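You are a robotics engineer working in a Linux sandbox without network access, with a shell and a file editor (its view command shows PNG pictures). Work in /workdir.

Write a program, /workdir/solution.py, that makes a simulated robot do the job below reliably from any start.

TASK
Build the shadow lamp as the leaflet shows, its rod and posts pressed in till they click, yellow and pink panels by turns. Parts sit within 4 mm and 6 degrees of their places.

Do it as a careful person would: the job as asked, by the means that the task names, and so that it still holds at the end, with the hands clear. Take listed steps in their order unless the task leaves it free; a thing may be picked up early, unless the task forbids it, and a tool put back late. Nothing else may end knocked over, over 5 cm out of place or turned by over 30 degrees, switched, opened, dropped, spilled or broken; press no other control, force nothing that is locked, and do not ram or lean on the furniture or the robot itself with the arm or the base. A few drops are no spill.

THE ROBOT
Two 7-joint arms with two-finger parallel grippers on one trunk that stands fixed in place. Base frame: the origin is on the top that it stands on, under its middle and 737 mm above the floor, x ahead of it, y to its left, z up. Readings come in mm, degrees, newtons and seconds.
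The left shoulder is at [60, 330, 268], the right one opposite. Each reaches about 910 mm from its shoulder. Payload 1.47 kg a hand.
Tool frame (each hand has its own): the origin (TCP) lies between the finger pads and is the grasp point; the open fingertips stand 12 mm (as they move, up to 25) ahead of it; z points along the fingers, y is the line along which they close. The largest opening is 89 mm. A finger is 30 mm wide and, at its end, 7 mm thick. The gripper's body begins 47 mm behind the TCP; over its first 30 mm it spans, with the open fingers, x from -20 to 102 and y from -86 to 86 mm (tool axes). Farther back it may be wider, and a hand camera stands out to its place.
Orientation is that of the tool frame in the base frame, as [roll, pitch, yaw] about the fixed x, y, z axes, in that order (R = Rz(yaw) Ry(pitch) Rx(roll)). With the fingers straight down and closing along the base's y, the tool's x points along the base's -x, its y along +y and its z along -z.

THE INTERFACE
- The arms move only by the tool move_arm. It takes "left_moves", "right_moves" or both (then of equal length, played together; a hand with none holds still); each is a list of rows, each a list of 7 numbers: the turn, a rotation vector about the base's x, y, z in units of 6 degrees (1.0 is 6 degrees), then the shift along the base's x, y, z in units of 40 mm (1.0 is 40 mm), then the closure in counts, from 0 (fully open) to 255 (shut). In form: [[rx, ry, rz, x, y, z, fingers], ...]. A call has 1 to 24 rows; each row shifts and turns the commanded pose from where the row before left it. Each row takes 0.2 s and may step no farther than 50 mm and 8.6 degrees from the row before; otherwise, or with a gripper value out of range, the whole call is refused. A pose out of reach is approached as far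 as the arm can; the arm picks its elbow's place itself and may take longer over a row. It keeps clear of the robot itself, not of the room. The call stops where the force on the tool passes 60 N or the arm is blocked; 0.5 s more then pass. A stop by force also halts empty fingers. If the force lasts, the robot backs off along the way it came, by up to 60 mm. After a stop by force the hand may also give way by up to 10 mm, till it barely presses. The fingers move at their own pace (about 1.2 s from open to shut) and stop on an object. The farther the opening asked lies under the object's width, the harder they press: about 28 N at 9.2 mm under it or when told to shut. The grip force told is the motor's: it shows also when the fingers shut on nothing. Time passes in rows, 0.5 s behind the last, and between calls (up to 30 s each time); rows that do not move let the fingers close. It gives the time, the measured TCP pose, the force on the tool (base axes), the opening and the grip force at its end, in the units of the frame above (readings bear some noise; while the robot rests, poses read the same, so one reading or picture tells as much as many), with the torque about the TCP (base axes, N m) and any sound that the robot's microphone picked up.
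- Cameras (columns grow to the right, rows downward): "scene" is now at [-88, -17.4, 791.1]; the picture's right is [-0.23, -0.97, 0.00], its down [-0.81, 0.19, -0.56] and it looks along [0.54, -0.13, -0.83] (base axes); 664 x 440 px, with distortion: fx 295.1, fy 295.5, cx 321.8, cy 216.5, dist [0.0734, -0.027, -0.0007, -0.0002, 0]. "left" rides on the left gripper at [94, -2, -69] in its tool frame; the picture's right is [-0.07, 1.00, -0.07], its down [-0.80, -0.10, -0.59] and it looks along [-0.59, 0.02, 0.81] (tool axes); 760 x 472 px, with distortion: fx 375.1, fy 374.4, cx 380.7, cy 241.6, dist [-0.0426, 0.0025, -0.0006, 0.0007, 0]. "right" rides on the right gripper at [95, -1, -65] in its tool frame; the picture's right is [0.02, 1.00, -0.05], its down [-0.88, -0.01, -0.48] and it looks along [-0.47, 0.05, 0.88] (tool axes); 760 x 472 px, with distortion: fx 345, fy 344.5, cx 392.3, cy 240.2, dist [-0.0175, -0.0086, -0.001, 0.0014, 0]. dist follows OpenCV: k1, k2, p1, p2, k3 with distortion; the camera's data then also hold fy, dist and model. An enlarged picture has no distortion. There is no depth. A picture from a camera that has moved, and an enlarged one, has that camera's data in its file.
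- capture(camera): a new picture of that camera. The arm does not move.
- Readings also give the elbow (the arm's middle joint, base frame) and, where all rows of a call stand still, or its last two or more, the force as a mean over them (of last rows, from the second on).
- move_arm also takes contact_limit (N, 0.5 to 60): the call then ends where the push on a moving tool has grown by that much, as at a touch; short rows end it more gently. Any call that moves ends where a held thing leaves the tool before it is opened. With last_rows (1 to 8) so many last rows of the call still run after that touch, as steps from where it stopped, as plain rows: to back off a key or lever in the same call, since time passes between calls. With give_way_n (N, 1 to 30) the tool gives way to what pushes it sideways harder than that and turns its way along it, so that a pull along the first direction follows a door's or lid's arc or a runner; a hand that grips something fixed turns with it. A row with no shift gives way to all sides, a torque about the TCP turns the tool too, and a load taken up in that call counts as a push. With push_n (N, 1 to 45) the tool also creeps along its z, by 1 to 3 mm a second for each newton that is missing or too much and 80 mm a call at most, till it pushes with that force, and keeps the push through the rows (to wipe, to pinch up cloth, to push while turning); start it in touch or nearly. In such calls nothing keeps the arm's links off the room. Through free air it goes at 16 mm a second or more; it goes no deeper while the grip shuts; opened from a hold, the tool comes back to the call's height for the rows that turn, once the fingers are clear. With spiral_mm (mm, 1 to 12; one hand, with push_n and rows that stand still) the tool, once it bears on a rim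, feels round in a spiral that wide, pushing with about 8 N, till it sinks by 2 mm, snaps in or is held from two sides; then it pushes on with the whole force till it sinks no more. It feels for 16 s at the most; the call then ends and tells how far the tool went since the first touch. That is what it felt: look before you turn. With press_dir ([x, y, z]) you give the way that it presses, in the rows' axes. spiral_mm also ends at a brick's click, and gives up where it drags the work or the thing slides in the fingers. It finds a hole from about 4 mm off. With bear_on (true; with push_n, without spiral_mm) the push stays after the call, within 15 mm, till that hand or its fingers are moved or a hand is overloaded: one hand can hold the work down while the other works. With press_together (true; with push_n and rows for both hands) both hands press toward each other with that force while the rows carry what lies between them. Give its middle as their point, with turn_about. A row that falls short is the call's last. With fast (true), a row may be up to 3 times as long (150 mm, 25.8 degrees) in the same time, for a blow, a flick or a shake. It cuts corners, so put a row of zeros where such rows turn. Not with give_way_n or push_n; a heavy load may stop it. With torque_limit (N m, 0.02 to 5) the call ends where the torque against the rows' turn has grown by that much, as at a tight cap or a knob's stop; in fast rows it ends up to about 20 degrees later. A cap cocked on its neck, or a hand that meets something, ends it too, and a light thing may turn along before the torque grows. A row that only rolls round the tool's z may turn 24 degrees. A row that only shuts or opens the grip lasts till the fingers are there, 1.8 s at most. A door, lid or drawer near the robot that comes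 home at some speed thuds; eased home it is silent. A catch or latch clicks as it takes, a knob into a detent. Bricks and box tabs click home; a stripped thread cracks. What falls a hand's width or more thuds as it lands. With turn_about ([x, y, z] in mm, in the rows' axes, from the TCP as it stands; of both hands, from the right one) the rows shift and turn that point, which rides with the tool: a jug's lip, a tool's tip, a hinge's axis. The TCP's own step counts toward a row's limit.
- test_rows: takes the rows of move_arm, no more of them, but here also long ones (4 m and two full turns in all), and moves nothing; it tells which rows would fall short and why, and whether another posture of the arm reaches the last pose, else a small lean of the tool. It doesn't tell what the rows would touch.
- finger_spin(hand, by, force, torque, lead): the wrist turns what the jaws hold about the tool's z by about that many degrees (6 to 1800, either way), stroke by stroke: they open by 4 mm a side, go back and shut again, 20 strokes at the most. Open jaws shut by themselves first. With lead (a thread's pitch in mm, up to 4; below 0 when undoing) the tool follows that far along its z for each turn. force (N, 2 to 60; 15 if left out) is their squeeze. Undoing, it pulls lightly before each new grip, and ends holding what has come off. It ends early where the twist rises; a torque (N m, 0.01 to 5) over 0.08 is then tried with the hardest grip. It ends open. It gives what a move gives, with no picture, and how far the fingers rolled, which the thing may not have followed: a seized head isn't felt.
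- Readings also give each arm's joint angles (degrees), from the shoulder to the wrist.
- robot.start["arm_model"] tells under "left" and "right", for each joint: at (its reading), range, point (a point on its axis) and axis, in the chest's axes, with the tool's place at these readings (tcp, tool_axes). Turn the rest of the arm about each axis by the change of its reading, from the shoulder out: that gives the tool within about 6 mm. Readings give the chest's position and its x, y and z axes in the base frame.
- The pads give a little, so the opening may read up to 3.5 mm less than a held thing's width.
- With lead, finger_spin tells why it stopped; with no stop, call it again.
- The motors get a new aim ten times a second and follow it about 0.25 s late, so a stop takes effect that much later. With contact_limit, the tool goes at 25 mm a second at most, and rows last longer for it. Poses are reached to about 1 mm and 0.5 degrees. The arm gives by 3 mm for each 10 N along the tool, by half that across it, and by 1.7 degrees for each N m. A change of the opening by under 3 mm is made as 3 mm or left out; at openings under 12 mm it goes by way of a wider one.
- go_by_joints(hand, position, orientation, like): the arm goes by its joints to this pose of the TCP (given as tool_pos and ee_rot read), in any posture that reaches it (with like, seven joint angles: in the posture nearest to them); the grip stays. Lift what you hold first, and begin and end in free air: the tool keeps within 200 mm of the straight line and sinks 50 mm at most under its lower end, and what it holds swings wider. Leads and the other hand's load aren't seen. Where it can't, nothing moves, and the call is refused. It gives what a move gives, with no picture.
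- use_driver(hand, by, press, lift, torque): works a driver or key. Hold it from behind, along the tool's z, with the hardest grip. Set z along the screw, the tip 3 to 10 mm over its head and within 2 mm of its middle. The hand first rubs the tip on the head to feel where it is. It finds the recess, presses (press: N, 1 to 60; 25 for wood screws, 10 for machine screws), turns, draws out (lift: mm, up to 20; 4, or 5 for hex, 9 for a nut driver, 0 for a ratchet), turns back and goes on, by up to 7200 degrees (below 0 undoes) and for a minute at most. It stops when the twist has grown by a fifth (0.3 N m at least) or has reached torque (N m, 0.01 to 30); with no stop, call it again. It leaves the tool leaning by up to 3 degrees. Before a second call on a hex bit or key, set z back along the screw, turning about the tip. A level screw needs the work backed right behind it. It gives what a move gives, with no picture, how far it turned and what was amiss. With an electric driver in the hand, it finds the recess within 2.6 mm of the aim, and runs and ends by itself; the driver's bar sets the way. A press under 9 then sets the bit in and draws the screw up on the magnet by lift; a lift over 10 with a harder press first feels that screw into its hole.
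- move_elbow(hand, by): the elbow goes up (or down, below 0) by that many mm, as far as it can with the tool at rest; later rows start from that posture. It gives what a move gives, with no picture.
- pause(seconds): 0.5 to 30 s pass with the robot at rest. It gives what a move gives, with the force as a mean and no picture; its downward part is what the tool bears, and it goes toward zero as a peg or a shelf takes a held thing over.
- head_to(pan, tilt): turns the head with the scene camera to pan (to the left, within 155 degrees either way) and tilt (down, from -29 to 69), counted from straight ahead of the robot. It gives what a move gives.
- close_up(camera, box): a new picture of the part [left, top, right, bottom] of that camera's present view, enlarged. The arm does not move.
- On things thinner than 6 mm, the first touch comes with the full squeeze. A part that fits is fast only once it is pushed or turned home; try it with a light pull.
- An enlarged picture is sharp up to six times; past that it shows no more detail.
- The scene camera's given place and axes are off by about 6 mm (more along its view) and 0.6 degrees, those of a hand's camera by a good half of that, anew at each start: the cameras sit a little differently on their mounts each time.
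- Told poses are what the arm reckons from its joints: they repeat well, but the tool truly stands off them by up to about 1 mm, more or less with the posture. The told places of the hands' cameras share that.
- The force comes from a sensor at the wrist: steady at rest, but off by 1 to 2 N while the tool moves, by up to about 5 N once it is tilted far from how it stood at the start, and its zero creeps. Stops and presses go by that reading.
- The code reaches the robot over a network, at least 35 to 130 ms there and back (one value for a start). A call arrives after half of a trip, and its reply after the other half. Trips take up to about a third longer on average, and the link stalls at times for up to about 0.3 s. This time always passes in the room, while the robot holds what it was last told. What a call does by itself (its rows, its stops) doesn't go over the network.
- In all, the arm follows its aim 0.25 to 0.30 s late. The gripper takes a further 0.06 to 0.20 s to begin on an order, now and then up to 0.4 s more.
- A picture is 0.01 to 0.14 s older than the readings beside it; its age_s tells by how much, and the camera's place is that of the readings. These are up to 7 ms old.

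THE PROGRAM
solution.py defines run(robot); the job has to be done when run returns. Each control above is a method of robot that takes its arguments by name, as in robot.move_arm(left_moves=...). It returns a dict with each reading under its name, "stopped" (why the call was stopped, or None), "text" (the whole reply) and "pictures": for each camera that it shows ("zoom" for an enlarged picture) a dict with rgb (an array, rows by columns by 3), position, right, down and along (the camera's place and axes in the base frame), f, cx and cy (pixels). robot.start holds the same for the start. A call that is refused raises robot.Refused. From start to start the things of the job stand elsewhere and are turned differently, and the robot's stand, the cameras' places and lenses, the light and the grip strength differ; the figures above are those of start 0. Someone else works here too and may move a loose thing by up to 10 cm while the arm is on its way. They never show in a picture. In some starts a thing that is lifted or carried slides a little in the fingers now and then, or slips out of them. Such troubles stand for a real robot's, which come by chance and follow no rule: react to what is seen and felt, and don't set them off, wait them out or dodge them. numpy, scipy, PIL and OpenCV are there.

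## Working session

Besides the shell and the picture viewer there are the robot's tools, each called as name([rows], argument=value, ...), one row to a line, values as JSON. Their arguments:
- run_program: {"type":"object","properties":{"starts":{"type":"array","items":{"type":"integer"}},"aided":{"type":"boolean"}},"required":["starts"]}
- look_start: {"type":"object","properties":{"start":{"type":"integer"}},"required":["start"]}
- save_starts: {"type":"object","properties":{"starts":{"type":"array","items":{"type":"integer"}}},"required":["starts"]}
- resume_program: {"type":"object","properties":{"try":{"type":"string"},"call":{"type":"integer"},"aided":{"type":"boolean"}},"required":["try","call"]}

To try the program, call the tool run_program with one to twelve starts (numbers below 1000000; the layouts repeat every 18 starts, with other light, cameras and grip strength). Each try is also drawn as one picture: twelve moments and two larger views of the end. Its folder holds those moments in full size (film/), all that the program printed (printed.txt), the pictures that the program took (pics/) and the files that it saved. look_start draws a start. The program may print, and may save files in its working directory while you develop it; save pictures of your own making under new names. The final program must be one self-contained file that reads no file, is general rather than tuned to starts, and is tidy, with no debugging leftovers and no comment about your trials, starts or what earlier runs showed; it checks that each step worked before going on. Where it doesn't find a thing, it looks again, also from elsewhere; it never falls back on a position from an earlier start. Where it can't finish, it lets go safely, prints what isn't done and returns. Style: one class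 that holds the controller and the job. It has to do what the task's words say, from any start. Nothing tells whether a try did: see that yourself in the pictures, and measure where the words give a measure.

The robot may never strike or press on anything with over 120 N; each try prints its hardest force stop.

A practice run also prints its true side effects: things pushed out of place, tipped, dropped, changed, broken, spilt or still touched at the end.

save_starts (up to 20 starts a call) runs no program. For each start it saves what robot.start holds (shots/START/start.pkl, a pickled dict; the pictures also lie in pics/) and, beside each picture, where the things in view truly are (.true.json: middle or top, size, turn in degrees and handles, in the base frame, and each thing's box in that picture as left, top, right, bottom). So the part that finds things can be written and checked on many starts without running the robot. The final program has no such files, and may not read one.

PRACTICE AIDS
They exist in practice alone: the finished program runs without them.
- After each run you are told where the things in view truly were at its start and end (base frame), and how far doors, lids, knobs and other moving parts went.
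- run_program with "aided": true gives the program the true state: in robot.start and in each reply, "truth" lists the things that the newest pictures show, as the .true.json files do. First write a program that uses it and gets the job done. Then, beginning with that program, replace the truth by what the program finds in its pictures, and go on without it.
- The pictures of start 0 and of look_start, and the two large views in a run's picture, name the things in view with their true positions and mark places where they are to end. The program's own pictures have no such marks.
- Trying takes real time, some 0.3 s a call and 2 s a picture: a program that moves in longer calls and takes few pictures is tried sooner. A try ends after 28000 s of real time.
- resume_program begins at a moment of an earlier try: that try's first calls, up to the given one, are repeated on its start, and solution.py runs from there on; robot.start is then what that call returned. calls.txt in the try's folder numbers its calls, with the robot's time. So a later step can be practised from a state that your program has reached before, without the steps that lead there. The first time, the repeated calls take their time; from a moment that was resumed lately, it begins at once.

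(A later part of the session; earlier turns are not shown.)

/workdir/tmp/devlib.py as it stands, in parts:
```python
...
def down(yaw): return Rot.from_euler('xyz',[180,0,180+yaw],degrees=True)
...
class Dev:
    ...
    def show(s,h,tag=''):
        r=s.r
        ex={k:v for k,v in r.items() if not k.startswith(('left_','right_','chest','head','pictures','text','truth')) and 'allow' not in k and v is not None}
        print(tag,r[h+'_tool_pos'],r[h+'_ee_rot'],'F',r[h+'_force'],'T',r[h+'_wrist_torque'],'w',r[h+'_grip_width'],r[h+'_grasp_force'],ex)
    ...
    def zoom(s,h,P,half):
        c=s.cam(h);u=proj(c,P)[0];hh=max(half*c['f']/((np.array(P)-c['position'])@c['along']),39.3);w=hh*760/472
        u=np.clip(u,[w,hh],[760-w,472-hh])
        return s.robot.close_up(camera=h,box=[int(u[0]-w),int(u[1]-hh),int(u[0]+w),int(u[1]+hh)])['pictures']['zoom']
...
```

```bash
cd /workdir && mkdir -p src && cat > src/geo.py <<'E'
import time
from types import SimpleNamespace as Record

import cv2
import numpy as np
from scipy.spatial.transform import Rotation

UP = np.array([0.0, 0.0, 1.0])
FACES = 16


# ---------------------------------------------------------------- geometry

def rotation(vector):
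    return Rotation.from_rotvec(vector).as_matrix()


def about_z(degrees):
    return rotation(UP * np.radians(degrees))


def turn_vector(matrix):
    return Rotation.from_matrix(matrix).as_rotvec()


def unit(v):
    return v / np.maximum(np.linalg.norm(v, axis=-1, keepdims=True), 1e-12)


def polar(radius, degrees, z=0.0):
    a = np.radians(degrees)
    return np.array([radius * np.cos(a), radius * np.sin(a), z])


def segment(a, b, step=2.5):
    """Points and tangents along a straight edge."""
    a, b = np.asarray(a, float), np.asarray(b, float)
    n = max(2, int(np.linalg.norm(b - a) / step))
    t = (np.arange(n)[:, None] + 0.5) / n
    return np.hstack([a + t * (b - a), np.tile(unit(b - a), (n, 1))])


def circle(centre, radius, n=24):
    """Points and tangents along a level round edge."""
    a = np.arange(n) * 2 * np.pi / n
    c, s, o = np.cos(a), np.sin(a), np.zeros(n)
    return np.hstack([np.asarray(centre) + radius * np.c_[c, s, o], np.c_[-s, c, o]])


def loop(corners, step=2.5):
    return np.vstack([segment(a, b, step) for a, b in zip(corners, np.roll(corners, -1, 0))])


def cone(centre, r0, z0, r1, z1, sides=FACES):
    """An upright frustum as half spaces: rows of (normal, offset)."""
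    a = (np.arange(FACES) % sides + 0.5) * 2 * np.pi / sides
    k = np.cos(np.pi / sides)
    out = np.c_[np.cos(a), np.sin(a), np.zeros(FACES)]
    n = unit(out * (z1 - z0) + UP * k * (r0 - r1))
    on = np.asarray(centre) + out * k * r0 + UP * z0
    return np.vstack([np.c_[n, (n * on).sum(1)], [0, 0, 1, z1], [0, 0, -1, -z0]])


def box(centre, half, yaw=0.0):
    n = np.vstack([about_z(yaw).T, -about_z(yaw).T])
    planes = np.c_[n, n @ np.asarray(centre, float) + np.tile(half, 2)]
    return planes[np.arange(FACES + 2) % 6]


def hidden(points, eye, solids, skin=0.25):
    """Which points the solids hide from the eye."""
    gap = solids[..., 3] - skin - np.einsum('sfk,nk->nsf', solids[..., :3], points, optimize=True)
    rate = gap - (solids[..., 3] - skin - solids[..., :3] @ eye)
    t = gap / np.where(np.abs(rate) < 1e-9, 1e-9, rate)
    enter = np.where(rate <= -1e-9, t, 0).max(2).clip(0)
    leave = np.where(rate > -1e-9, t, 1).min(2).clip(None, 1)
    return (enter < leave).any(1)


def outline(shape, eye):
    """The edges and silhouettes of a shape that an eye sees, in the shape's own frame."""
    rows = [shape.edges]
    for centre, r0, z0, r1, z1, n in shape.rounds:
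        e = eye - centre
        slope = (r1 - r0) / (z1 - z0)
        c = (r0 + slope * (e[2] - z0)) / max(np.hypot(e[0], e[1]), 1e-6)
        if abs(c) < 0.97:
            for side in (-1, 1):
                a = np.degrees(np.arctan2(e[1], e[0]) + side * np.arccos(c))
                p, q = centre + polar(r0, a, z0), centre + polar(r1, a, z1)
                rows.append(segment(p, q, np.linalg.norm(q - p) / (n + 0.5)))
    return np.vstack(rows)


def project(view, points):
    q = (np.atleast_2d(points) - view.eye) @ view.axes.T
    depth = np.maximum(q[:, 2], 1.0)
    x, y = q[:, 0] / depth, q[:, 1] / depth
    if view.dist is not None:
        k1, k2, p1, p2 = view.dist[:4]
        r2 = np.minimum(x * x + y * y, 2.6)
        g = 1 + k1 * r2 + k2 * r2 * r2
        x, y = (x * g + 2 * p1 * x * y + p2 * (r2 + 2 * x * x),
                y * g + p1 * (r2 + 2 * y * y) + 2 * p2 * x * y)
    return np.c_[x, y] * view.focal + view.centre


def sample(image, pixels):
    flat = pixels.reshape(-1, 2).astype(np.float32)
    pad = np.zeros((-len(flat) % 1024 + 1024, 2), np.float32)
    out = cv2.remap(image, np.vstack([flat, pad]).reshape(-1, 1024, 2), None, cv2.INTER_LINEAR,
                    borderMode=cv2.BORDER_REPLICATE)
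    return out.reshape((-1,) + image.shape[2:])[:len(flat)].reshape(pixels.shape[:-1] + image.shape[2:])
E
cat > tmp/meas.py <<'E'
import sys;sys.path+=['src','tmp']
from geo import *
import json,glob
O=np.zeros(3)
def load(run,i):
    f=glob.glob(f'runs/{run:03d}_*/pics/{i:03d}_*.png')[0];c=json.load(open(f[:-3]+'json'))
    bgr=cv2.imread(f)
    return Record(bgr=bgr,img=cv2.GaussianBlur(bgr.astype(np.float32),(0,0),.8),eye0=np.array(c['position']),axes0=np.array([c['right'],c['down'],c['along']]),focal=np.array([c['f'],c.get('fy',c['f'])]),centre=np.array([c['cx'],c['cy']])-.5,dist=c.get('dist'))
def seg(a,b,n): 
    a=np.array(a,float);b=np.array(b,float);return segment(a,b,np.linalg.norm(b-a)/(n+.5))
def base(q):
    E=[];S=[cone(O,q['Rp'],0,q['Rp'],q['hp'],6),cone(O,q['rb'],0,q['rb'],q['hb'])];R=[(O,q['rb'],q['hp'],q['rb'],q['hb'],4)]
    E+=[circle(UP*q['hb'],q['rb']),circle(UP*q['hb'],q['rbc']),circle(UP*(q['hb']-q['db']),q['rbi'])]
    for k in range(6):
        a=60*k;c=polar(q['R'],a)
        E+=[seg(polar(q['Rp'],a,q['hp']),polar(q['Rp'],a+60,q['hp']),30),seg(polar(q['Rp'],a,0),polar(q['Rp'],a+60,0),30)]
        E+=[circle(c+UP*q['hs'],q['rs']),circle(c+UP*q['hs'],q['rc']),circle(c+UP*(q['hs']-q['ds']),q['ri'])]
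        S+=[cone(c,q['rs'],0,q['rs'],q['hs']-q['ds'])];R+=[(c,q['rs'],q['hp'],q['rs'],q['hs'],4)]
        M=about_z(a+30);ap=q['ap']
        for sd in (-1,1):
            for w,z in ((q['wo'],q['hr']),(q['wi'],q['hi'])):
                E+=[seg(M@[ap+sd*w,-25,z],M@[ap+sd*w,25,z],16)]
            S+=[box(M@[ap+sd*(q['wo']+q['wi'])/2,0,q['hi']/2],[(q['wo']-q['wi'])/2,27,q['hi']/2],a+30),box(M@[ap+sd*(q['wo']-.7),0,q['hr']/2],[.7,27,q['hr']/2],a+30)]
    S[1]=cone(O,q['rb'],0,q['rb'],q['hb']-q['db'])
    return Record(edges=np.vstack(E),solids=np.array(S),rounds=R)
def setcam(v,q):
    v.axes=rotation(np.array([q['a'],q['b'],q['c']])/200)@v.axes0;v.eye=v.eye0+np.array([q['u'],q['v'],q['w']])@v.axes0
def pts(model,q,v,vis=None,sh=None):
    setcam(v,q);sh=sh or model(q);M=about_z(q['yaw']);p=np.array([q['x'],q['y'],q['z']]);e=(v.eye-p)@M/q['s']
    o=outline(sh,e)
    if vis is None: vis=~hidden(o[:,:3],e,sh.solids)
    o=o[vis];P=o[:,:3]*q['s']@M.T+p;u=project(v,P);t=unit(project(v,P+.1*o[:,3:]@M.T)-u)
    return u,np.c_[-t[:,1],t[:,0]],vis
def fit(model,q,free,views,ranges,prior=3):
    for rg in ranges:
        J=[];r=[];W=[]
        shs={k:model({**q,k:q[k]+(.01 if k!='s' else 1e-4)}) for k in free}
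        for v in views:
            u,n,vis=pts(model,q,v);h,w=v.img.shape[:2]
            ok=(u[:,0]>rg)&(u[:,1]>rg)&(u[:,0]<w-rg)&(u[:,1]<h-rg)
            t=np.arange(-rg-1,rg+1.01,.5);pr=sample(v.img,u[:,None]+n[:,None]*t[None,:,None])
            g=np.linalg.norm(pr[:,2:]-pr[:,:-2],axis=2);t=t[1:-1]
            pk=(g[:,1:-1]>=g[:,:-2])&(g[:,1:-1]>g[:,2:]);sc=g[:,1:-1]*pk*np.exp(-.5*(t[1:-1]/rg*1.3)**2);j=sc.argmax(1);i=np.arange(len(j))
            a,b,c=g[i,j],g[i,j+1],g[i,j+2];d=t[j+1]+.25*(a-c)/np.minimum(a-2*b+c,-1e-6);ok&=(sc[i,j]>1.5)
            J.append(np.array([((pts(model,{**q,k:q[k]+(.01 if k!='s' else 1e-4)},v,vis,shs[k])[0]-u)*n).sum(1)/.01 for k in free]).T[ok]);r.append(d[ok]);W.append(np.minimum(b[ok]/6,1))
        J=np.vstack(J);r=np.concatenate(r);W=np.concatenate(W);x=np.zeros(len(free))
        for it in range(8):
            w=W/(1+((r-J@x)/(rg/4))**2)**2
            x=np.linalg.solve(J.T@(J*w[:,None])+np.eye(len(x))*prior,J.T@(w*r))
        for k,d in zip(free,x): q[k]+=d*(1 if k!='s' else .01)
    print('res',np.median(abs(r)).round(2),len(r),{k:round(float(q[k]),3 if k=='s' else 2) for k in free})
def draw(model,q,views,out='tmp/a.png'):
    ims=[]
    for v in views:
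        im=cv2.resize(v.bgr,None,fx=2,fy=2)
        for x in pts(model,q,v)[0]: cv2.circle(im,(int(round((x[0]*2+.5)*16)),int(round((x[1]*2+.5)*16))),20,(255,255,0),-1,cv2.LINE_AA,4)
        ims.append(cv2.resize(im,(760,472),interpolation=cv2.INTER_AREA))
    if len(ims)%2: ims.append(ims[0]*0)
    cv2.imwrite(out,np.vstack([np.hstack(ims[i:i+2]) for i in range(0,len(ims),2)]))
CAM=dict(a=0,b=0,c=0,u=0,v=0,w=0)
if __name__=='__main__':
    q=dict(CAM,x=490,y=-54,z=-6,yaw=7,s=.9682,R=77.2,Rp=95,hp=10,rb=7.6,hb=22,rbc=4,rbi=3,db=1,hs=25,rs=9.1,rc=6.3,ri=5,ds=1.3,ap=66.9,wo=5.3,hr=24,wi=2.3,hi=22)
    V=[load(4,i) for i in (7,11,40,15,20,26,22,42)]
    fit(base,q,['x','y','z','yaw'],V[:1],[12,8,5,3])
    P=['x','y','z','yaw']+list(CAM)
    fit(base,q,P,V[:2]+V[4:6],[10,10,8,8,6,5,4,3,3])
    fit(base,q,P,V,[16,12,10,8,6,5,4,3,3])
    fit(base,q,[k for k in q if k!='s'],V,[5,4,4,3,3,3,2,2,2,2])
    draw(base,q,V[:4])
E
python3 tmp/meas.py
```

```text
res 1.0 1133 {'x': 486.71, 'y': -54.06, 'z': 0.28, 'yaw': 7.02}
res 1.0 4196 {'x': 492.33, 'y': -55.27, 'z': 8.66, 'yaw': 7.09, 'a': 0.87, 'b': 0.83, 'c': 0.67, 'u': 0.48, 'v': 7.54, 'w': -4.5}
res 1.05 6119 {'x': 492.58, 'y': -55.3, 'z': 8.16, 'yaw': 6.94, 'a': 0.17, 'b': 0.77, 'c': 0.2, 'u': 0.17, 'v': 8.62, 'w': -4.14}
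res 0.62 5664 {'a': 0.44, 'b': 0.68, 'c': 0.06, 'u': 0.01, 'v': 7.86, 'w': -3.99, 'x': 492.15, 'y': -55.4, 'z': 8.52, 'yaw': 6.89, 'R': 76.89, 'Rp': 95.11, 'hp': 10.15, 'rb': 8.84, 'hb': 21.35, 'rbc': 3.1, 'rbi': 3.11, 'db': 1.4, 'hs': 23.96, 'rs': 9.7, 'rc': 6.54, 'ri': 4.98, 'ds': 1.69, 'ap': 66.67, 'wo': 6.17, 'hr': 23.38, 'wi': 1.91, 'hi': 21.52}
```

View /workdir/tmp/a.png

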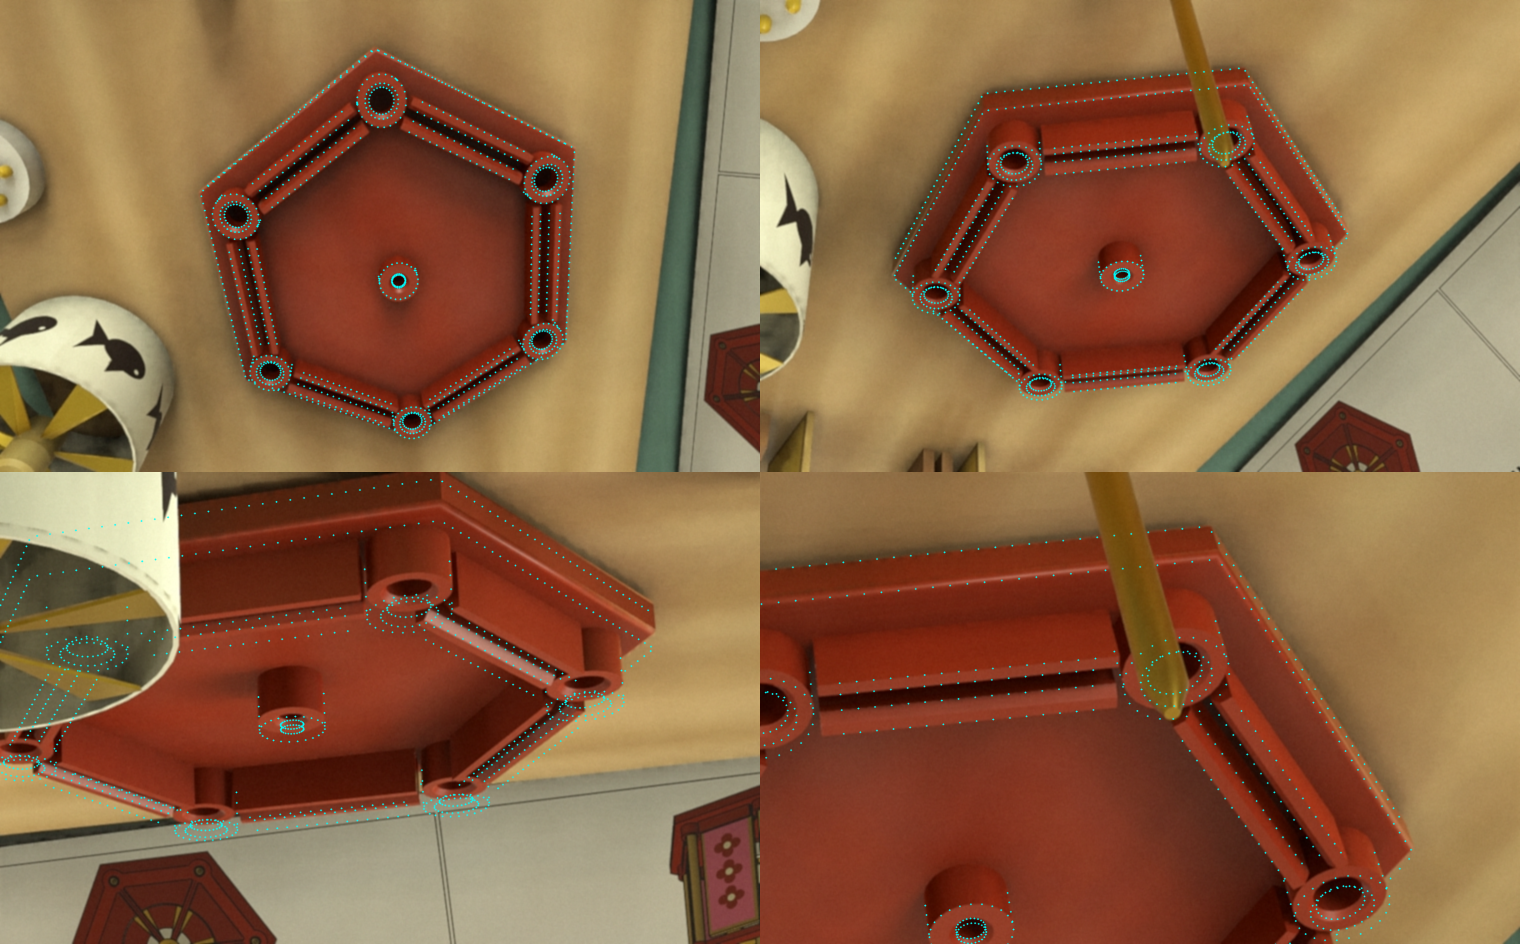

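```bash
cd /workdir && cat > tmp/meas1.py <<'E'
from meas import *
from scipy.optimize import least_squares
import pickle
q=dict(CAM,x=490,y=-54,z=4,yaw=7,s=.9682,R=77.2,Rp=95.4,hp=10.15,rb=8.8,hb=22,rbc=4.3,rbi=3,db=1.3,hs=25,rs=9.7,rc=6.5,ri=5,ds=1.6,ap=66.9,wo=6.1,hr=24,wi=2.1,hi=22)
obs=[(-1,7,398,282),(-1,11,361,274),(-1,40,291,244),(3,7,381,99),(3,11,464,138),(4,7,236,215),(4,11,254,159),(4,40,408,118),(2,7,544,177),(2,11,548,255),(0,7,411,421),(0,11,279,381),(3,40,583,211),(2,40,452,314),(1,40,203,341)]
Vs={i:load(4,i) for i in (7,11,40)}
ks=['x','y','z','yaw']+list(CAM)
def res(x):
    qq={**q,**dict(zip(ks,x))};r=[]
    for k,i,u,v in obs:
        setcam(Vs[i],qq);P=(polar(qq['R'],60*k+qq['yaw'],qq['hs']) if k>=0 else UP*qq['hb'])*qq['s']+x[:3]
        r+=list(project(Vs[i],P)[0]-[u,v])
    return np.r_[r,x[4:7]/1.2,x[7:]/4]
o=least_squares(res,[q[k] for k in ks]);print(o.x.round(2),o.fun.round(1));q.update(zip(ks,o.x))
V=[load(4,i) for i in (7,11,40,15,20,26,22,42)]
fit(base,q,ks,V,[6,5,4,3,3])
fit(base,q,[k for k in q if k!='s'],V,[5,4,4,3,3,3,2,2,2,2])
draw(base,q,V[2:4]);pickle.dump(q,open('tmp/q0.pkl','wb'))
E
PYTHONPATH=tmp python3 tmp/meas1.py
```

```text
Traceback (most recent call last):
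  File "/workdir/tmp/meas1.py", line 1, in <module>
    from meas import *
  File "/workdir/tmp/meas.py", line 2, in <module>
    from geo import *
  File "/workdir/src/geo.py", line 4, in <module>
    import cv2
ModuleNotFoundError: No module named 'cv2'
```

View /workdir/tmp/a.png

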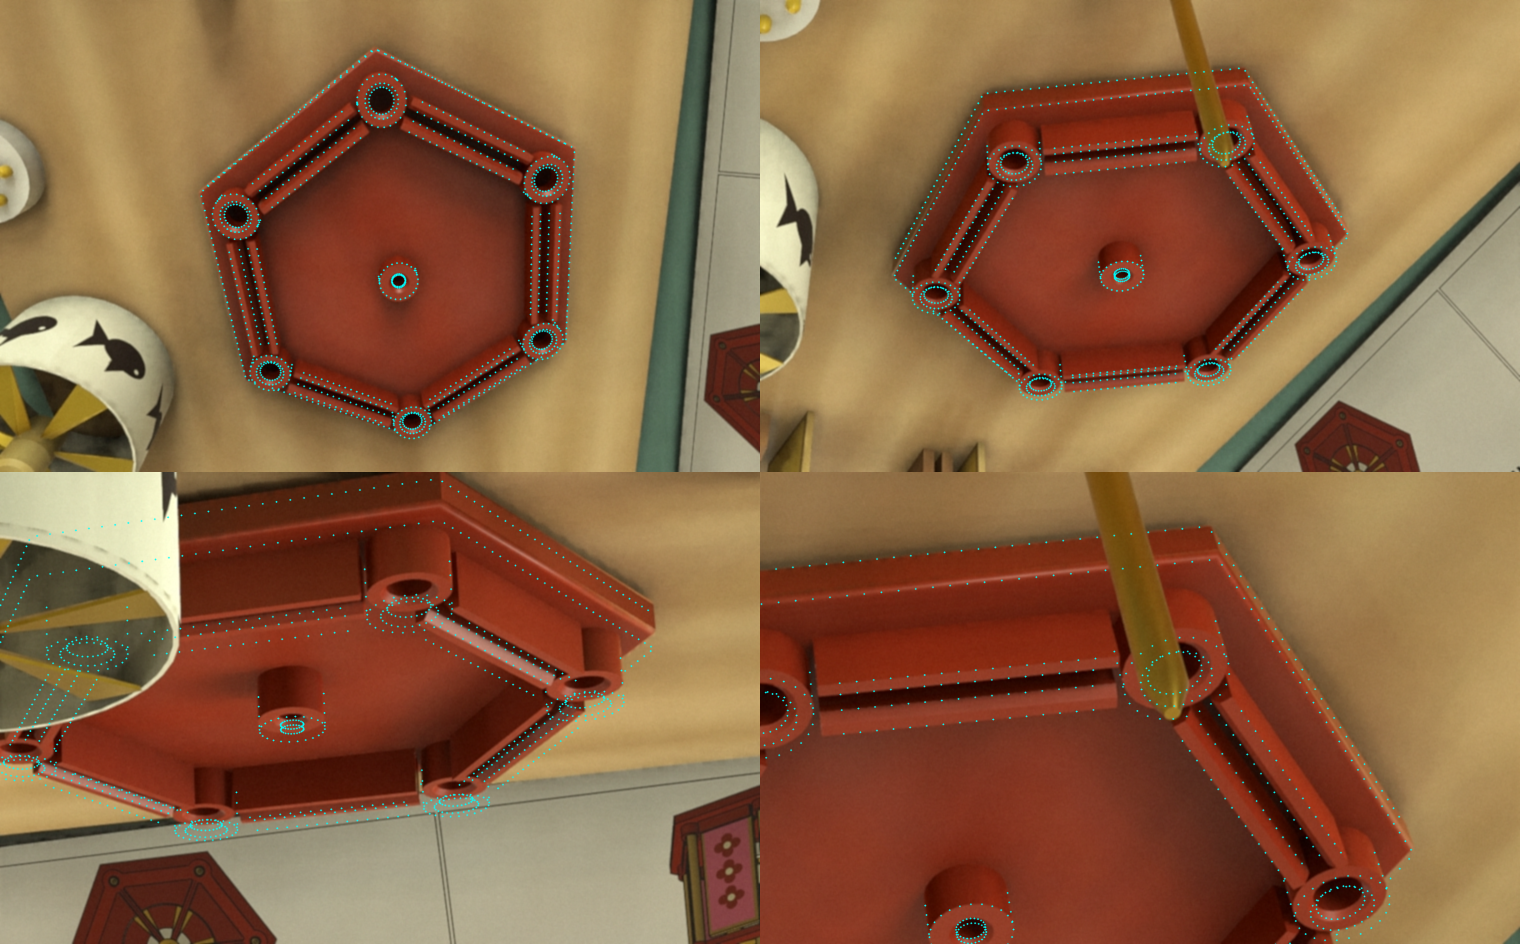

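```bash
cd /workdir && rm tmp/a.png; python3 tmp/meas1.py
```

```text
[ 4.9194e+02 -5.5080e+01  6.2000e-01  6.7500e+00  4.9000e-01  1.2000e-01
 -1.3400e+00 -9.2000e-01  5.3000e+00 -8.0000e-01] [-0.3 -2.2 -0.5 -5.6 -2.3 -6.2 -0.7  1.7  1.3 -1.  -0.5  1.6 -1.1 -0.5
 -0.4  1.   0.7  1.9  2.3  0.3  1.   0.2  0.4  0.3  0.8  2.5  1.5  2.8
 -1.2  2.6  0.4  0.1 -1.1 -0.2  1.3 -0.2]
res 0.99 6126 {'x': 491.87, 'y': -54.79, 'z': -0.25, 'yaw': 6.85, 'a': 0.69, 'b': -0.25, 'c': -0.36, 'u': -1.22, 'v': 3.57, 'w': 1.54}
res 0.46 6019 {'a': 0.71, 'b': 0.1, 'c': -0.79, 'u': -1.08, 'v': 4.45, 'w': 4.51, 'x': 492.5, 'y': -55.36, 'z': 2.78, 'yaw': 6.73, 'R': 75.98, 'Rp': 93.85, 'hp': 9.5, 'rb': 8.64, 'hb': 22.02, 'rbc': 3.03, 'rbi': 2.96, 'db': 1.06, 'hs': 23.5, 'rs': 9.56, 'rc': 6.47, 'ri': 4.95, 'ds': 1.53, 'ap': 66.11, 'wo': 6.41, 'hr': 24.85, 'wi': 2.1, 'hi': 22.19}
```

View /workdir/tmp/a.png

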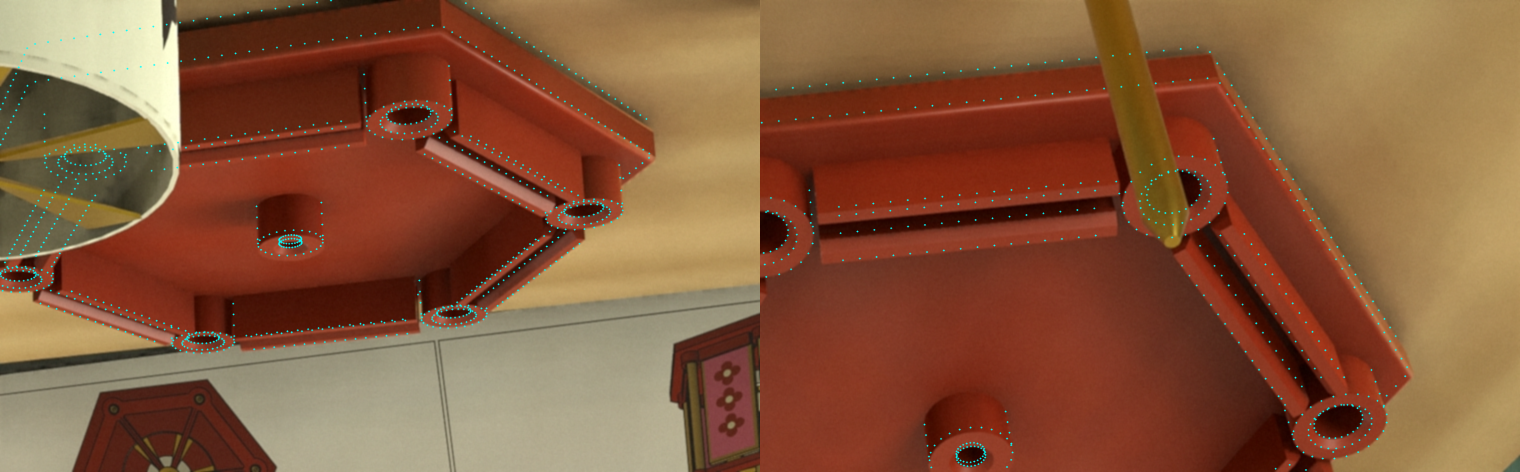

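```bash
cd /workdir && cat > tmp/meas2.py <<'E'
from meas import *
import pickle
q=pickle.load(open('tmp/q0.pkl','rb'))
q.update(s=.9832,z=4,R=75,Rp=93.2,hp=8,hs=22,hb=21,hr=24.7,hi=21.5,ap=65,wo=5.6,wi=2.3,rbc=4.5,db=1.5,rs=9.4,rb=8.5)
V=[load(4,i) for i in (7,11,40,15,20,26,22,42)]
fit(base,q,['x','y','z','yaw']+list(CAM),V,[4,3,3])
fit(base,q,[k for k in q if k!='R'],V,[5,4,4,3,3,3,2,2,2,2,2,2,2],prior=1)
pickle.dump(q,open('tmp/q1.pkl','wb'))
draw(base,q,V[2:4])
def ray(i,u,v):
    w=load(4,i);setcam(w,q);return w.eye,unit(np.r_[(np.array([u,v])-w.centre)/w.focal,1]@w.axes)
def tri(*obs):
    A=np.zeros((3,3));b=np.zeros(3);rs=[ray(*o) for o in obs]
    for p,d in rs: M=np.eye(3)-np.outer(d,d);A+=M;b+=M@p
    X=np.linalg.solve(A,b);return X.round(1),[round(float(np.linalg.norm(np.cross(X-p,d))),1) for p,d in rs]
print('knob',tri((34,387,227),(29,281,323),(44,400,304)))
print('hub',tri((22,376,248),(42,384,363),(13,360,322)))
print('ring',tri((12,379,212),(41,392,211)))
E
python3 tmp/meas2.py
```

```text
res 0.65 6244 {'x': 492.88, 'y': -55.37, 'z': 4.41, 'yaw': 6.68, 'a': 0.71, 'b': 0.41, 'c': -0.81, 'u': -0.69, 'v': 5.09, 'w': 3.58}
res 0.36 6244 {'a': 0.66, 'b': 0.28, 'c': -0.84, 'u': -1.06, 'v': 5.16, 'w': 3.92, 'x': 492.83, 'y': -55.61, 'z': 3.39, 'yaw': 6.68, 's': 0.981, 'Rp': 92.64, 'hp': 9.42, 'rb': 8.66, 'hb': 23.25, 'rbc': 4.46, 'rbi': 2.96, 'db': 1.49, 'hs': 23.23, 'rs': 9.45, 'rc': 6.4, 'ri': 4.88, 'ds': 1.5, 'ap': 64.93, 'wo': 6.04, 'hr': 25.09, 'wi': 2.03, 'hi': 23.03}
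knob (array([239. , -66.4,  57.9]), [0.1, 0.6, 0.5])
hub (array([ 547.3, -206.8,   86.8]), [0.4, 0.4, 0.6])
ring (array([ 448.5, -225.1,   18.6]), [0.0, 0.0])
```

View /workdir/tmp/a.png

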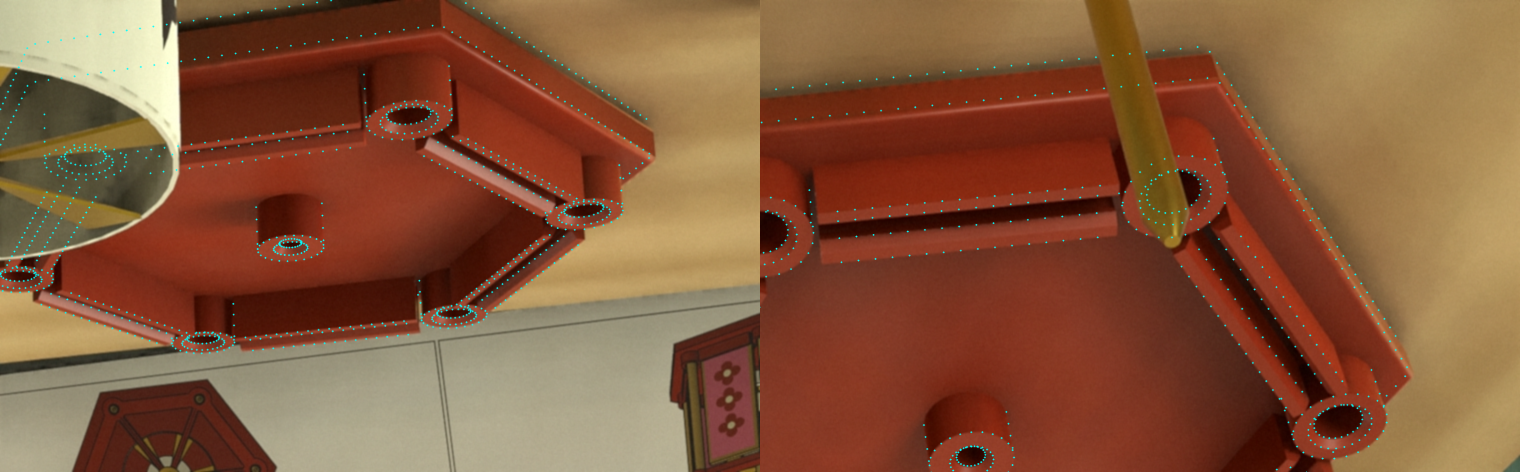

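```bash
cd /workdir && cat > tmp/meas3.py <<'E'
from meas import *
import pickle
q0=pickle.load(open('tmp/q1.pkl','rb'));C={k:q0[k] for k in CAM};C.update(s=.9832,z=3.3,yaw=0)
def lathe(c,prof,rims,n=8):
    E=[circle(c+UP*prof[i][1],prof[i][0],32) for i in rims];S=[];R=[]
    for (r0,z0),(r1,z1) in zip(prof,prof[1:]):
        if z1>z0+.05: S.append(cone(c,r0,z0,r1,z1));R.append((c,r0,z0,r1,z1,n))
    return E,S,R
def mk(*L,extra=[]):
    return Record(edges=np.vstack(sum([l[0] for l in L],[])+extra),solids=np.array(sum([l[1] for l in L],[])),rounds=sum([l[2] for l in L],[]))
def ring(q):
    return mk(lathe(O,[(q['r'],0),(q['r'],q['h'])],[0,1]),*[lathe(polar(q['Rl'],60*k),[(q['rl'],q['h']),(q['rl'],q['hl']),(q['rt'],21.15)],[2],4) for k in range(6)],extra=[circle(UP*q['h'],q['ri'])])
def drum(q):
    a=lathe(O,[(q['r'],0),(q['r'],q['h'])],[0,1],20)
    return mk(a,lathe(O,[(q['rh'],q['h']),(q['rh'],q['hc']),(q['rt'],85.4)],[1,2]),extra=[circle(UP*q['h'],q['ri'],40)])
def post(q):
    return mk(lathe(O,[(q['r0'],0),(q['r'],q['h0']),(q['r'],q['h']),(q['rp'],q['h']),(q['rp'],q['hp']),(q['rt'],157.5)],[0,2,5],12))
def rod(q):
    return mk(lathe(O,[(q['r'],25),(q['r'],q['h']),(q['rt'],120.1)],[2],20))
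def holder(q):
    return mk(lathe(O,[(q['r'],0),(q['r'],q['h'])],[0,1]),extra=[circle(UP*q['h'],q['ri'])])
def roof(q):
    L=[lathe(O,[(q['r0'],q['h0']),(q['rk'],q['h1']),(q['rk'],q['h2']),(q['rt'],55.8)],[0,2,3])];ex=[]
    for k in range(6):
        c=polar(75,60*k);L.append(lathe(c,[(q['r'],0),(q['r'],q['h'])],[0,1],3));ex.append(circle(c+UP*q['h'],q['ri']))
        M=about_z(60*k+30);L.append(([seg(M@[64.95+sd*q['w'+'b'],-27,z],M@[64.95+sd*q['wb'],27,z],14) for sd in (-1,1) for z in (q['hb'],q['h'])],[box(M@[64.95,0,q['h']/2],[q['wb'],35,q['h']/2],60*k+30)],[]))
    return mk(*L,extra=ex)
out=[]
def go(model,q,ids,pose,r1=[8,6,4,3],r2=[5,4,3,3,2,2,2],show=2):
    dims=[k for k in q if k not in ('x','y','yaw','z')];q={**C,**q};V=[load(4,i) for i in ids]
    fit(model,q,pose,V,r1);fit(model,q,pose+dims,V,r2,prior=1);draw(model,q,V[:show]);out.append(cv2.imread('tmp/a.png'))
go(ring,dict(x=448.5,y=-225.1,yaw=36,r=20,h=15,Rl=12,rl=2.3,hl=19,rt=1,ri=3.6),[12,41,21],['x','y','z','yaw'])
go(drum,dict(x=547.3,y=-206.8,r=41.6,h=68,ri=40.4,rh=8,hc=83,rt=6),[13,42,22],['x','y','z'])
go(post,dict(x=314,y=-179,r0=3.8,h0=1.5,r=4.8,h=144,rp=3,hp=152,rt=1.1),[29,30,27,14,28],['x','y','z'],[14,10,8,6,4,3])
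go(rod,dict(x=373,y=-126,r=2.9,h=114,rt=.8),[15,14,16,27],['x','y','z'])
go(roof,dict(x=239,y=-66.4,yaw=52,r=10,h=8,hb=0,ri=4,wb=5.5,r0=9,h0=28,h1=34,rk=10,h2=49,rt=5.5),[29,34,44,27],['x','y','z','yaw'])
go(holder,dict(x=373,y=-126,r=10,h=24,ri=5),[16,14],['x','y'])
cv2.imwrite('tmp/a.png',np.vstack([out[0],out[2],np.hstack([out[1][:,760:],out[4][:,:760]])]))
E
python3 tmp/meas3.py
```

```text
res 1.25 964 {'x': 448.38, 'y': -225.25, 'z': 4.06, 'yaw': 35.73}Traceback (most recent call last):
  File "/workdir/tmp/meas3.py", line 32, in <module>
    go(ring,dict(x=448.5,y=-225.1,yaw=36,r=20,h=15,Rl=12,rl=2.3,hl=19,rt=1,ri=3.6),[12,41,21],['x','y','z','yaw'])
    ~~^^^^^^^^^^^^^^^^^^^^^^^^^^^^^^^^^^^^^^^^^^^^^^^^^^^^^^^^^^^^^^^^^^^^^^^^^^^^^^^^^^^^^^^^^^^^^^^^^^^^^^^^^^^^
  File "/workdir/tmp/meas3.py", line 31, in go
    fit(model,q,pose,V,r1);fit(model,q,pose+dims,V,r2,prior=1);draw(model,q,V[:show]);out.append(cv2.imread('tmp/a.png'))
                           ~~~^^^^^^^^^^^^^^^^^^^^^^^^^^^^^^^^
  File "/workdir/tmp/meas.py", line 45, in fit
    J.append(np.array([((pts(model,{**q,k:q[k]+(.01 if k!='s' else 1e-4)},v,vis,shs[k])[0]-u)*n).sum(1)/.01 for k in free]).T[ok]);r.append(d[ok]);W.append(np.minimum(b[ok]/6,1))
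                         ~~~^^^^^^^^^^^^^^^^^^^^^^^^^^^^^^^^^^^^^^^^^^^^^^^^^^^^^^^^^^^
  File "/workdir/tmp/meas.py", line 32, in pts
    o=o[vis];P=o[:,:3]*q['s']@M.T+p;u=project(v,P);t=unit(project(v,P+.1*o[:,3:]@M.T)-u)
      ~^^^^^
IndexError: boolean index did not match indexed array along axis 0; size of axis is 376 but size of corresponding boolean axis is 392
```

View /workdir/tmp/a.png

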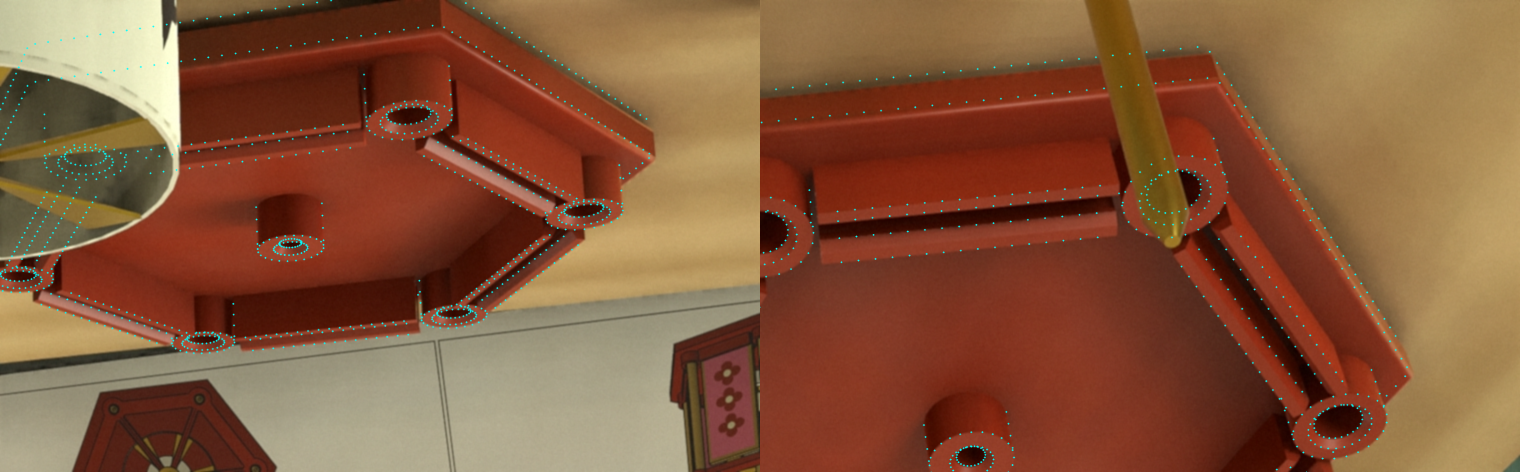

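```bash
cd /workdir && rm tmp/a.png; python3 - <<'E'
s=open('tmp/meas.py').read()
s=s.replace("            J.append(np.array([((pts","            try: J.append(np.array([((pts").replace("W.append(np.minimum(b[ok]/6,1))\n","W.append(np.minimum(b[ok]/6,1))\n            except IndexError: pass\n")
open('tmp/meas.py','w').write(s)
E
python3 tmp/meas3.py
```

```text
res 1.25 964 {'x': 448.38, 'y': -225.25, 'z': 4.06, 'yaw': 35.73}
res 0.33 591 {'x': 448.47, 'y': -224.97, 'z': 3.58, 'yaw': 35.78, 'r': 20.11, 'h': 15.4, 'Rl': 12.48, 'rl': 2.29, 'hl': 19.07, 'rt': 0.91, 'ri': 3.54}
res 1.27 587 {'x': 547.09, 'y': -206.41, 'z': 3.65}
res 0.48 575 {'x': 547.1, 'y': -206.4, 'z': 3.9, 'r': 41.58, 'h': 67.68, 'ri': 40.62, 'rh': 8.63, 'hc': 83.43, 'rt': 6.7}
res 0.62 486 {'x': 314.74, 'y': -179.57, 'z': 3.95}
res 0.28 536 {'x': 314.74, 'y': -179.62, 'z': 3.92, 'r0': 4.4, 'h0': 1.18, 'r': 4.8, 'h': 144.03, 'rp': 3.31, 'hp': 152.51, 'rt': 1.18}
res 0.59 313 {'x': 372.83, 'y': -126.83, 'z': 4.07}
res 0.31 309 {'x': 372.75, 'y': -126.86, 'z': 3.84, 'r': 2.83, 'h': 115.17, 'rt': 0.98}
res 0.75 2197 {'x': 238.52, 'y': -66.46, 'z': 2.83, 'yaw': 52.47}
res 0.5 2136 {'x': 238.53, 'y': -66.37, 'z': 3.21, 'yaw': 52.45, 'r': 10.13, 'h': 7.27, 'hb': -0.06, 'ri': 3.78, 'wb': 5.47, 'r0': 9.27, 'h0': 27.58, 'h1': 33.54, 'rk': 10.58, 'h2': 48.99, 'rt': 5.78}
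res 0.97 134 {'x': 372.97, 'y': -126.06}
res 0.36 125 {'x': 372.98, 'y': -126.57, 'r': 9.59, 'h': 25.2, 'ri': 4.61}
```

View /workdir/tmp/a.png

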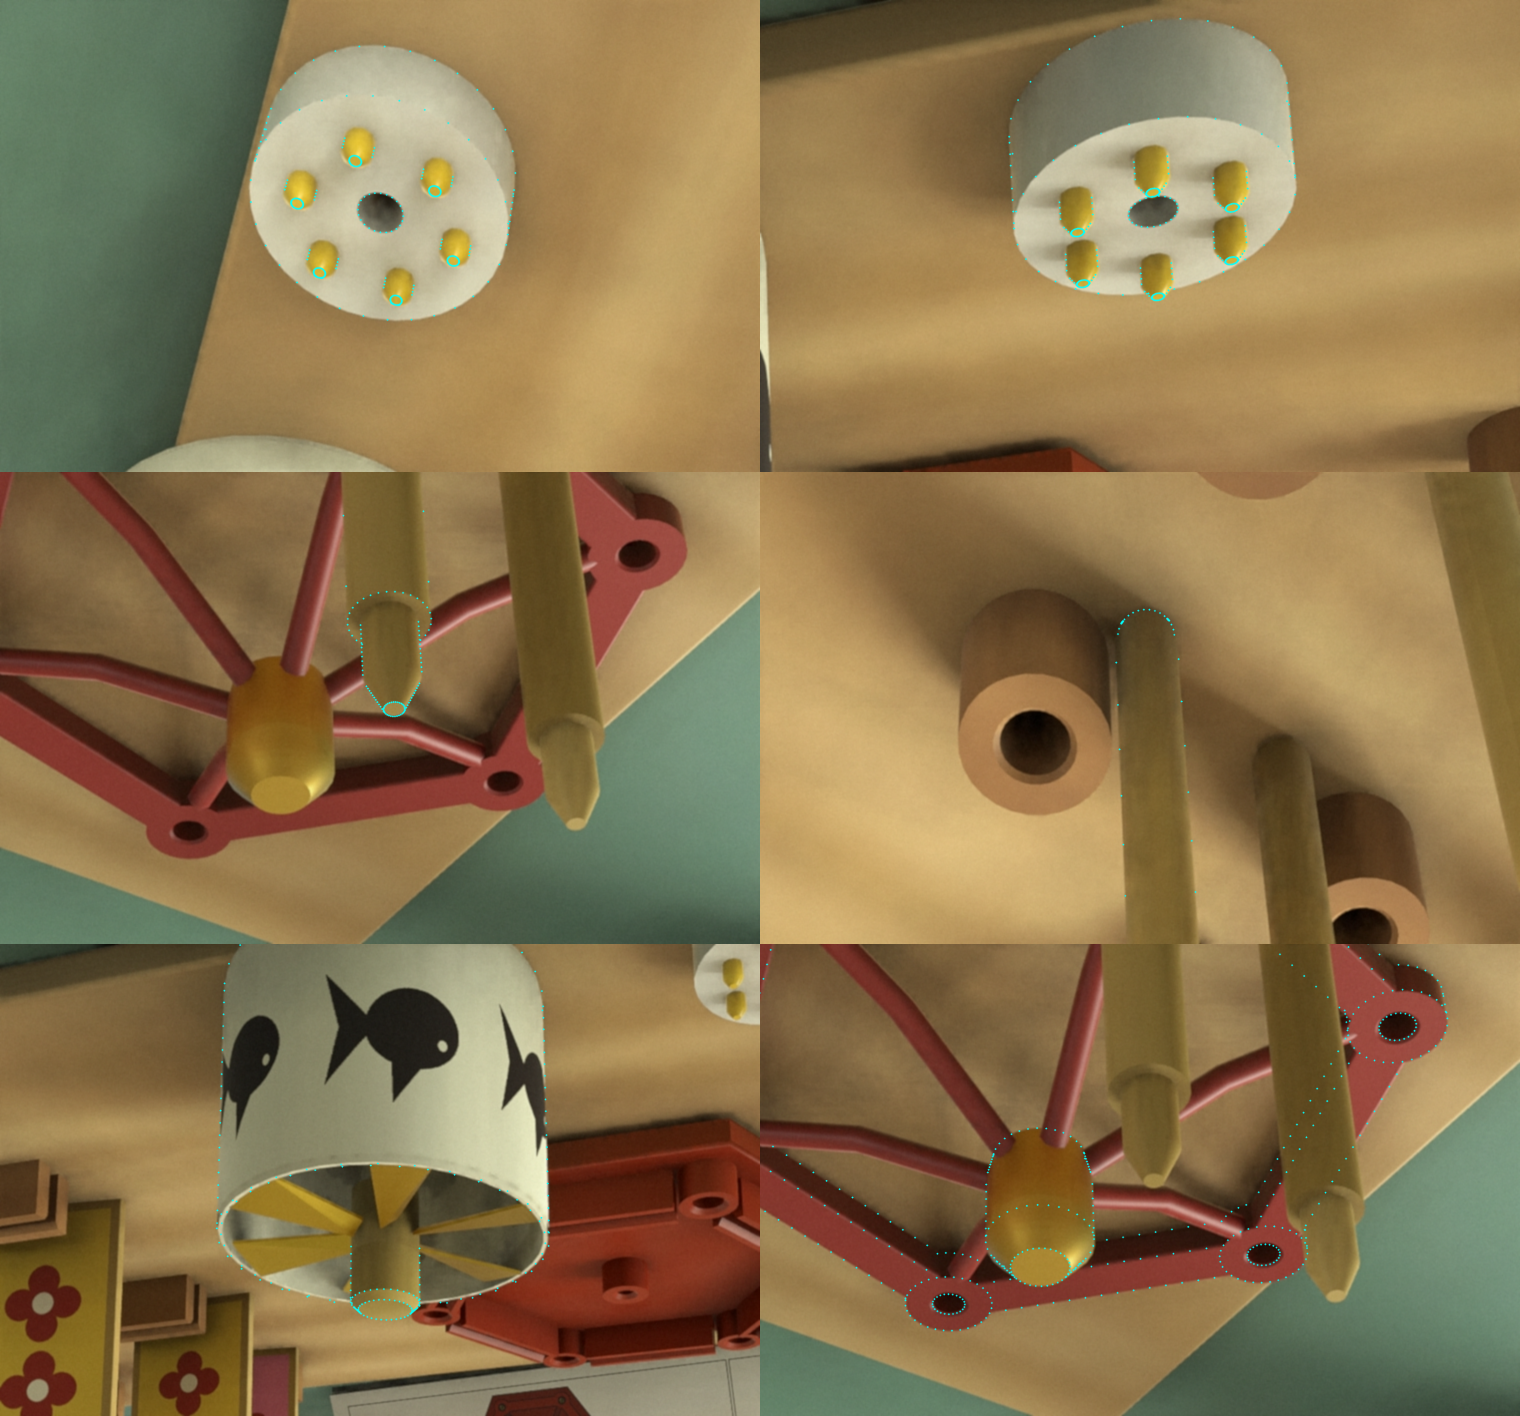

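```bash
cd /workdir && cat >> tmp/devlib.py <<'E'
    def grip(s,h,g,n=1):
        s.g[h]=g;s.r=s.robot.move_arm(**{h+'_moves':[[0]*6+[g]]*n})
    def rel(s,h,v,n=1,**kw):
        s.r=s.robot.move_arm(**{h+'_moves':[[0]*3+list(np.array(v)/40/n)+[s.g[h]]]*n},**kw)
    def truth(s,name,near):
        t=s.robot.capture(camera='scene')['truth']
        t=t['things'] if isinstance(t,dict) else t
        t=[x for x in t if name in x['name']]
        if t:
            x=min(t,key=lambda x:np.hypot(x['centre'][0]-near[0],x['centre'][1]-near[1]));print('   TRUE',x['name'],x['centre'],x['yaw'],x['tilt'],x['foot_top_z'])
E
cat tmp/devlib.py > solution.py; cat >> solution.py <<'E'
def run(robot):
    d=Dev(robot)
    d.go('left',[385,400,400],down(0))
    h='right'
    d.r=robot.go_by_joints(hand=h,position=[400,-200,350],orientation=[180,0,20],like=[20,0,0,90,0,90,0]);d.show(h,'gbj');print(d.r['right_joint angles'])
    for g in (50,100,150,200,220,240,255,200,100):
        d.grip(h,g);print(g,d.r['right_grip_width'],d.r['right_grasp_force'],d.r['time_s'])
    R=down(200)
    for g in (0,100,180,255):
        d.go(h,[600,-130,200],down(180),g=g) if g>=180 else None
    d.go(h,[373,-126.8,200],R,g=180);d.show(h,'a')
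    d.rel(h,[0,0,0]);d.show(h,'still')
    d.rel(h,[0,0,0]);d.show(h,'still')
    d.rel(h,[.3,0,0]);d.show(h,'+.3x')
    d.rel(h,[.3,0,0]);d.show(h,'+.3x')
    d.rel(h,[-.6,0,0]);d.show(h,'-.6x')
    d.go(h,[372.8,-126.8,118],R);d.show(h,'b')
    d.go(h,[372.8,-126.8,118],R);d.show(h,'b');robot.capture(camera=h)
    d.grip(h,255);d.show(h,'grip');robot.capture(camera=h)
    d.rel(h,[0,0,60],3);d.show(h,'up')
    B=np.array([492.8,-55.6,0])
    d.go(h,B+[0,0,178],R);d.go(h,B+[0,0,118+26],R);d.go(h,B+[0,0,118+26],R);d.show(h,'hover');robot.capture(camera=h);d.zoom(h,B+[0,0,26],10)
    for i in range(20):
        d.rel(h,[0,0,-1.5]);d.show(h,'dn')
        if abs(d.r['right_force'][2])>40: break
    d.zoom(h,B+[0,0,26],10)
    d.grip(h,180);d.show(h,'open');d.rel(h,[0,0,100],3);d.truth('rod',B)
E
```

```text
(no output)
```

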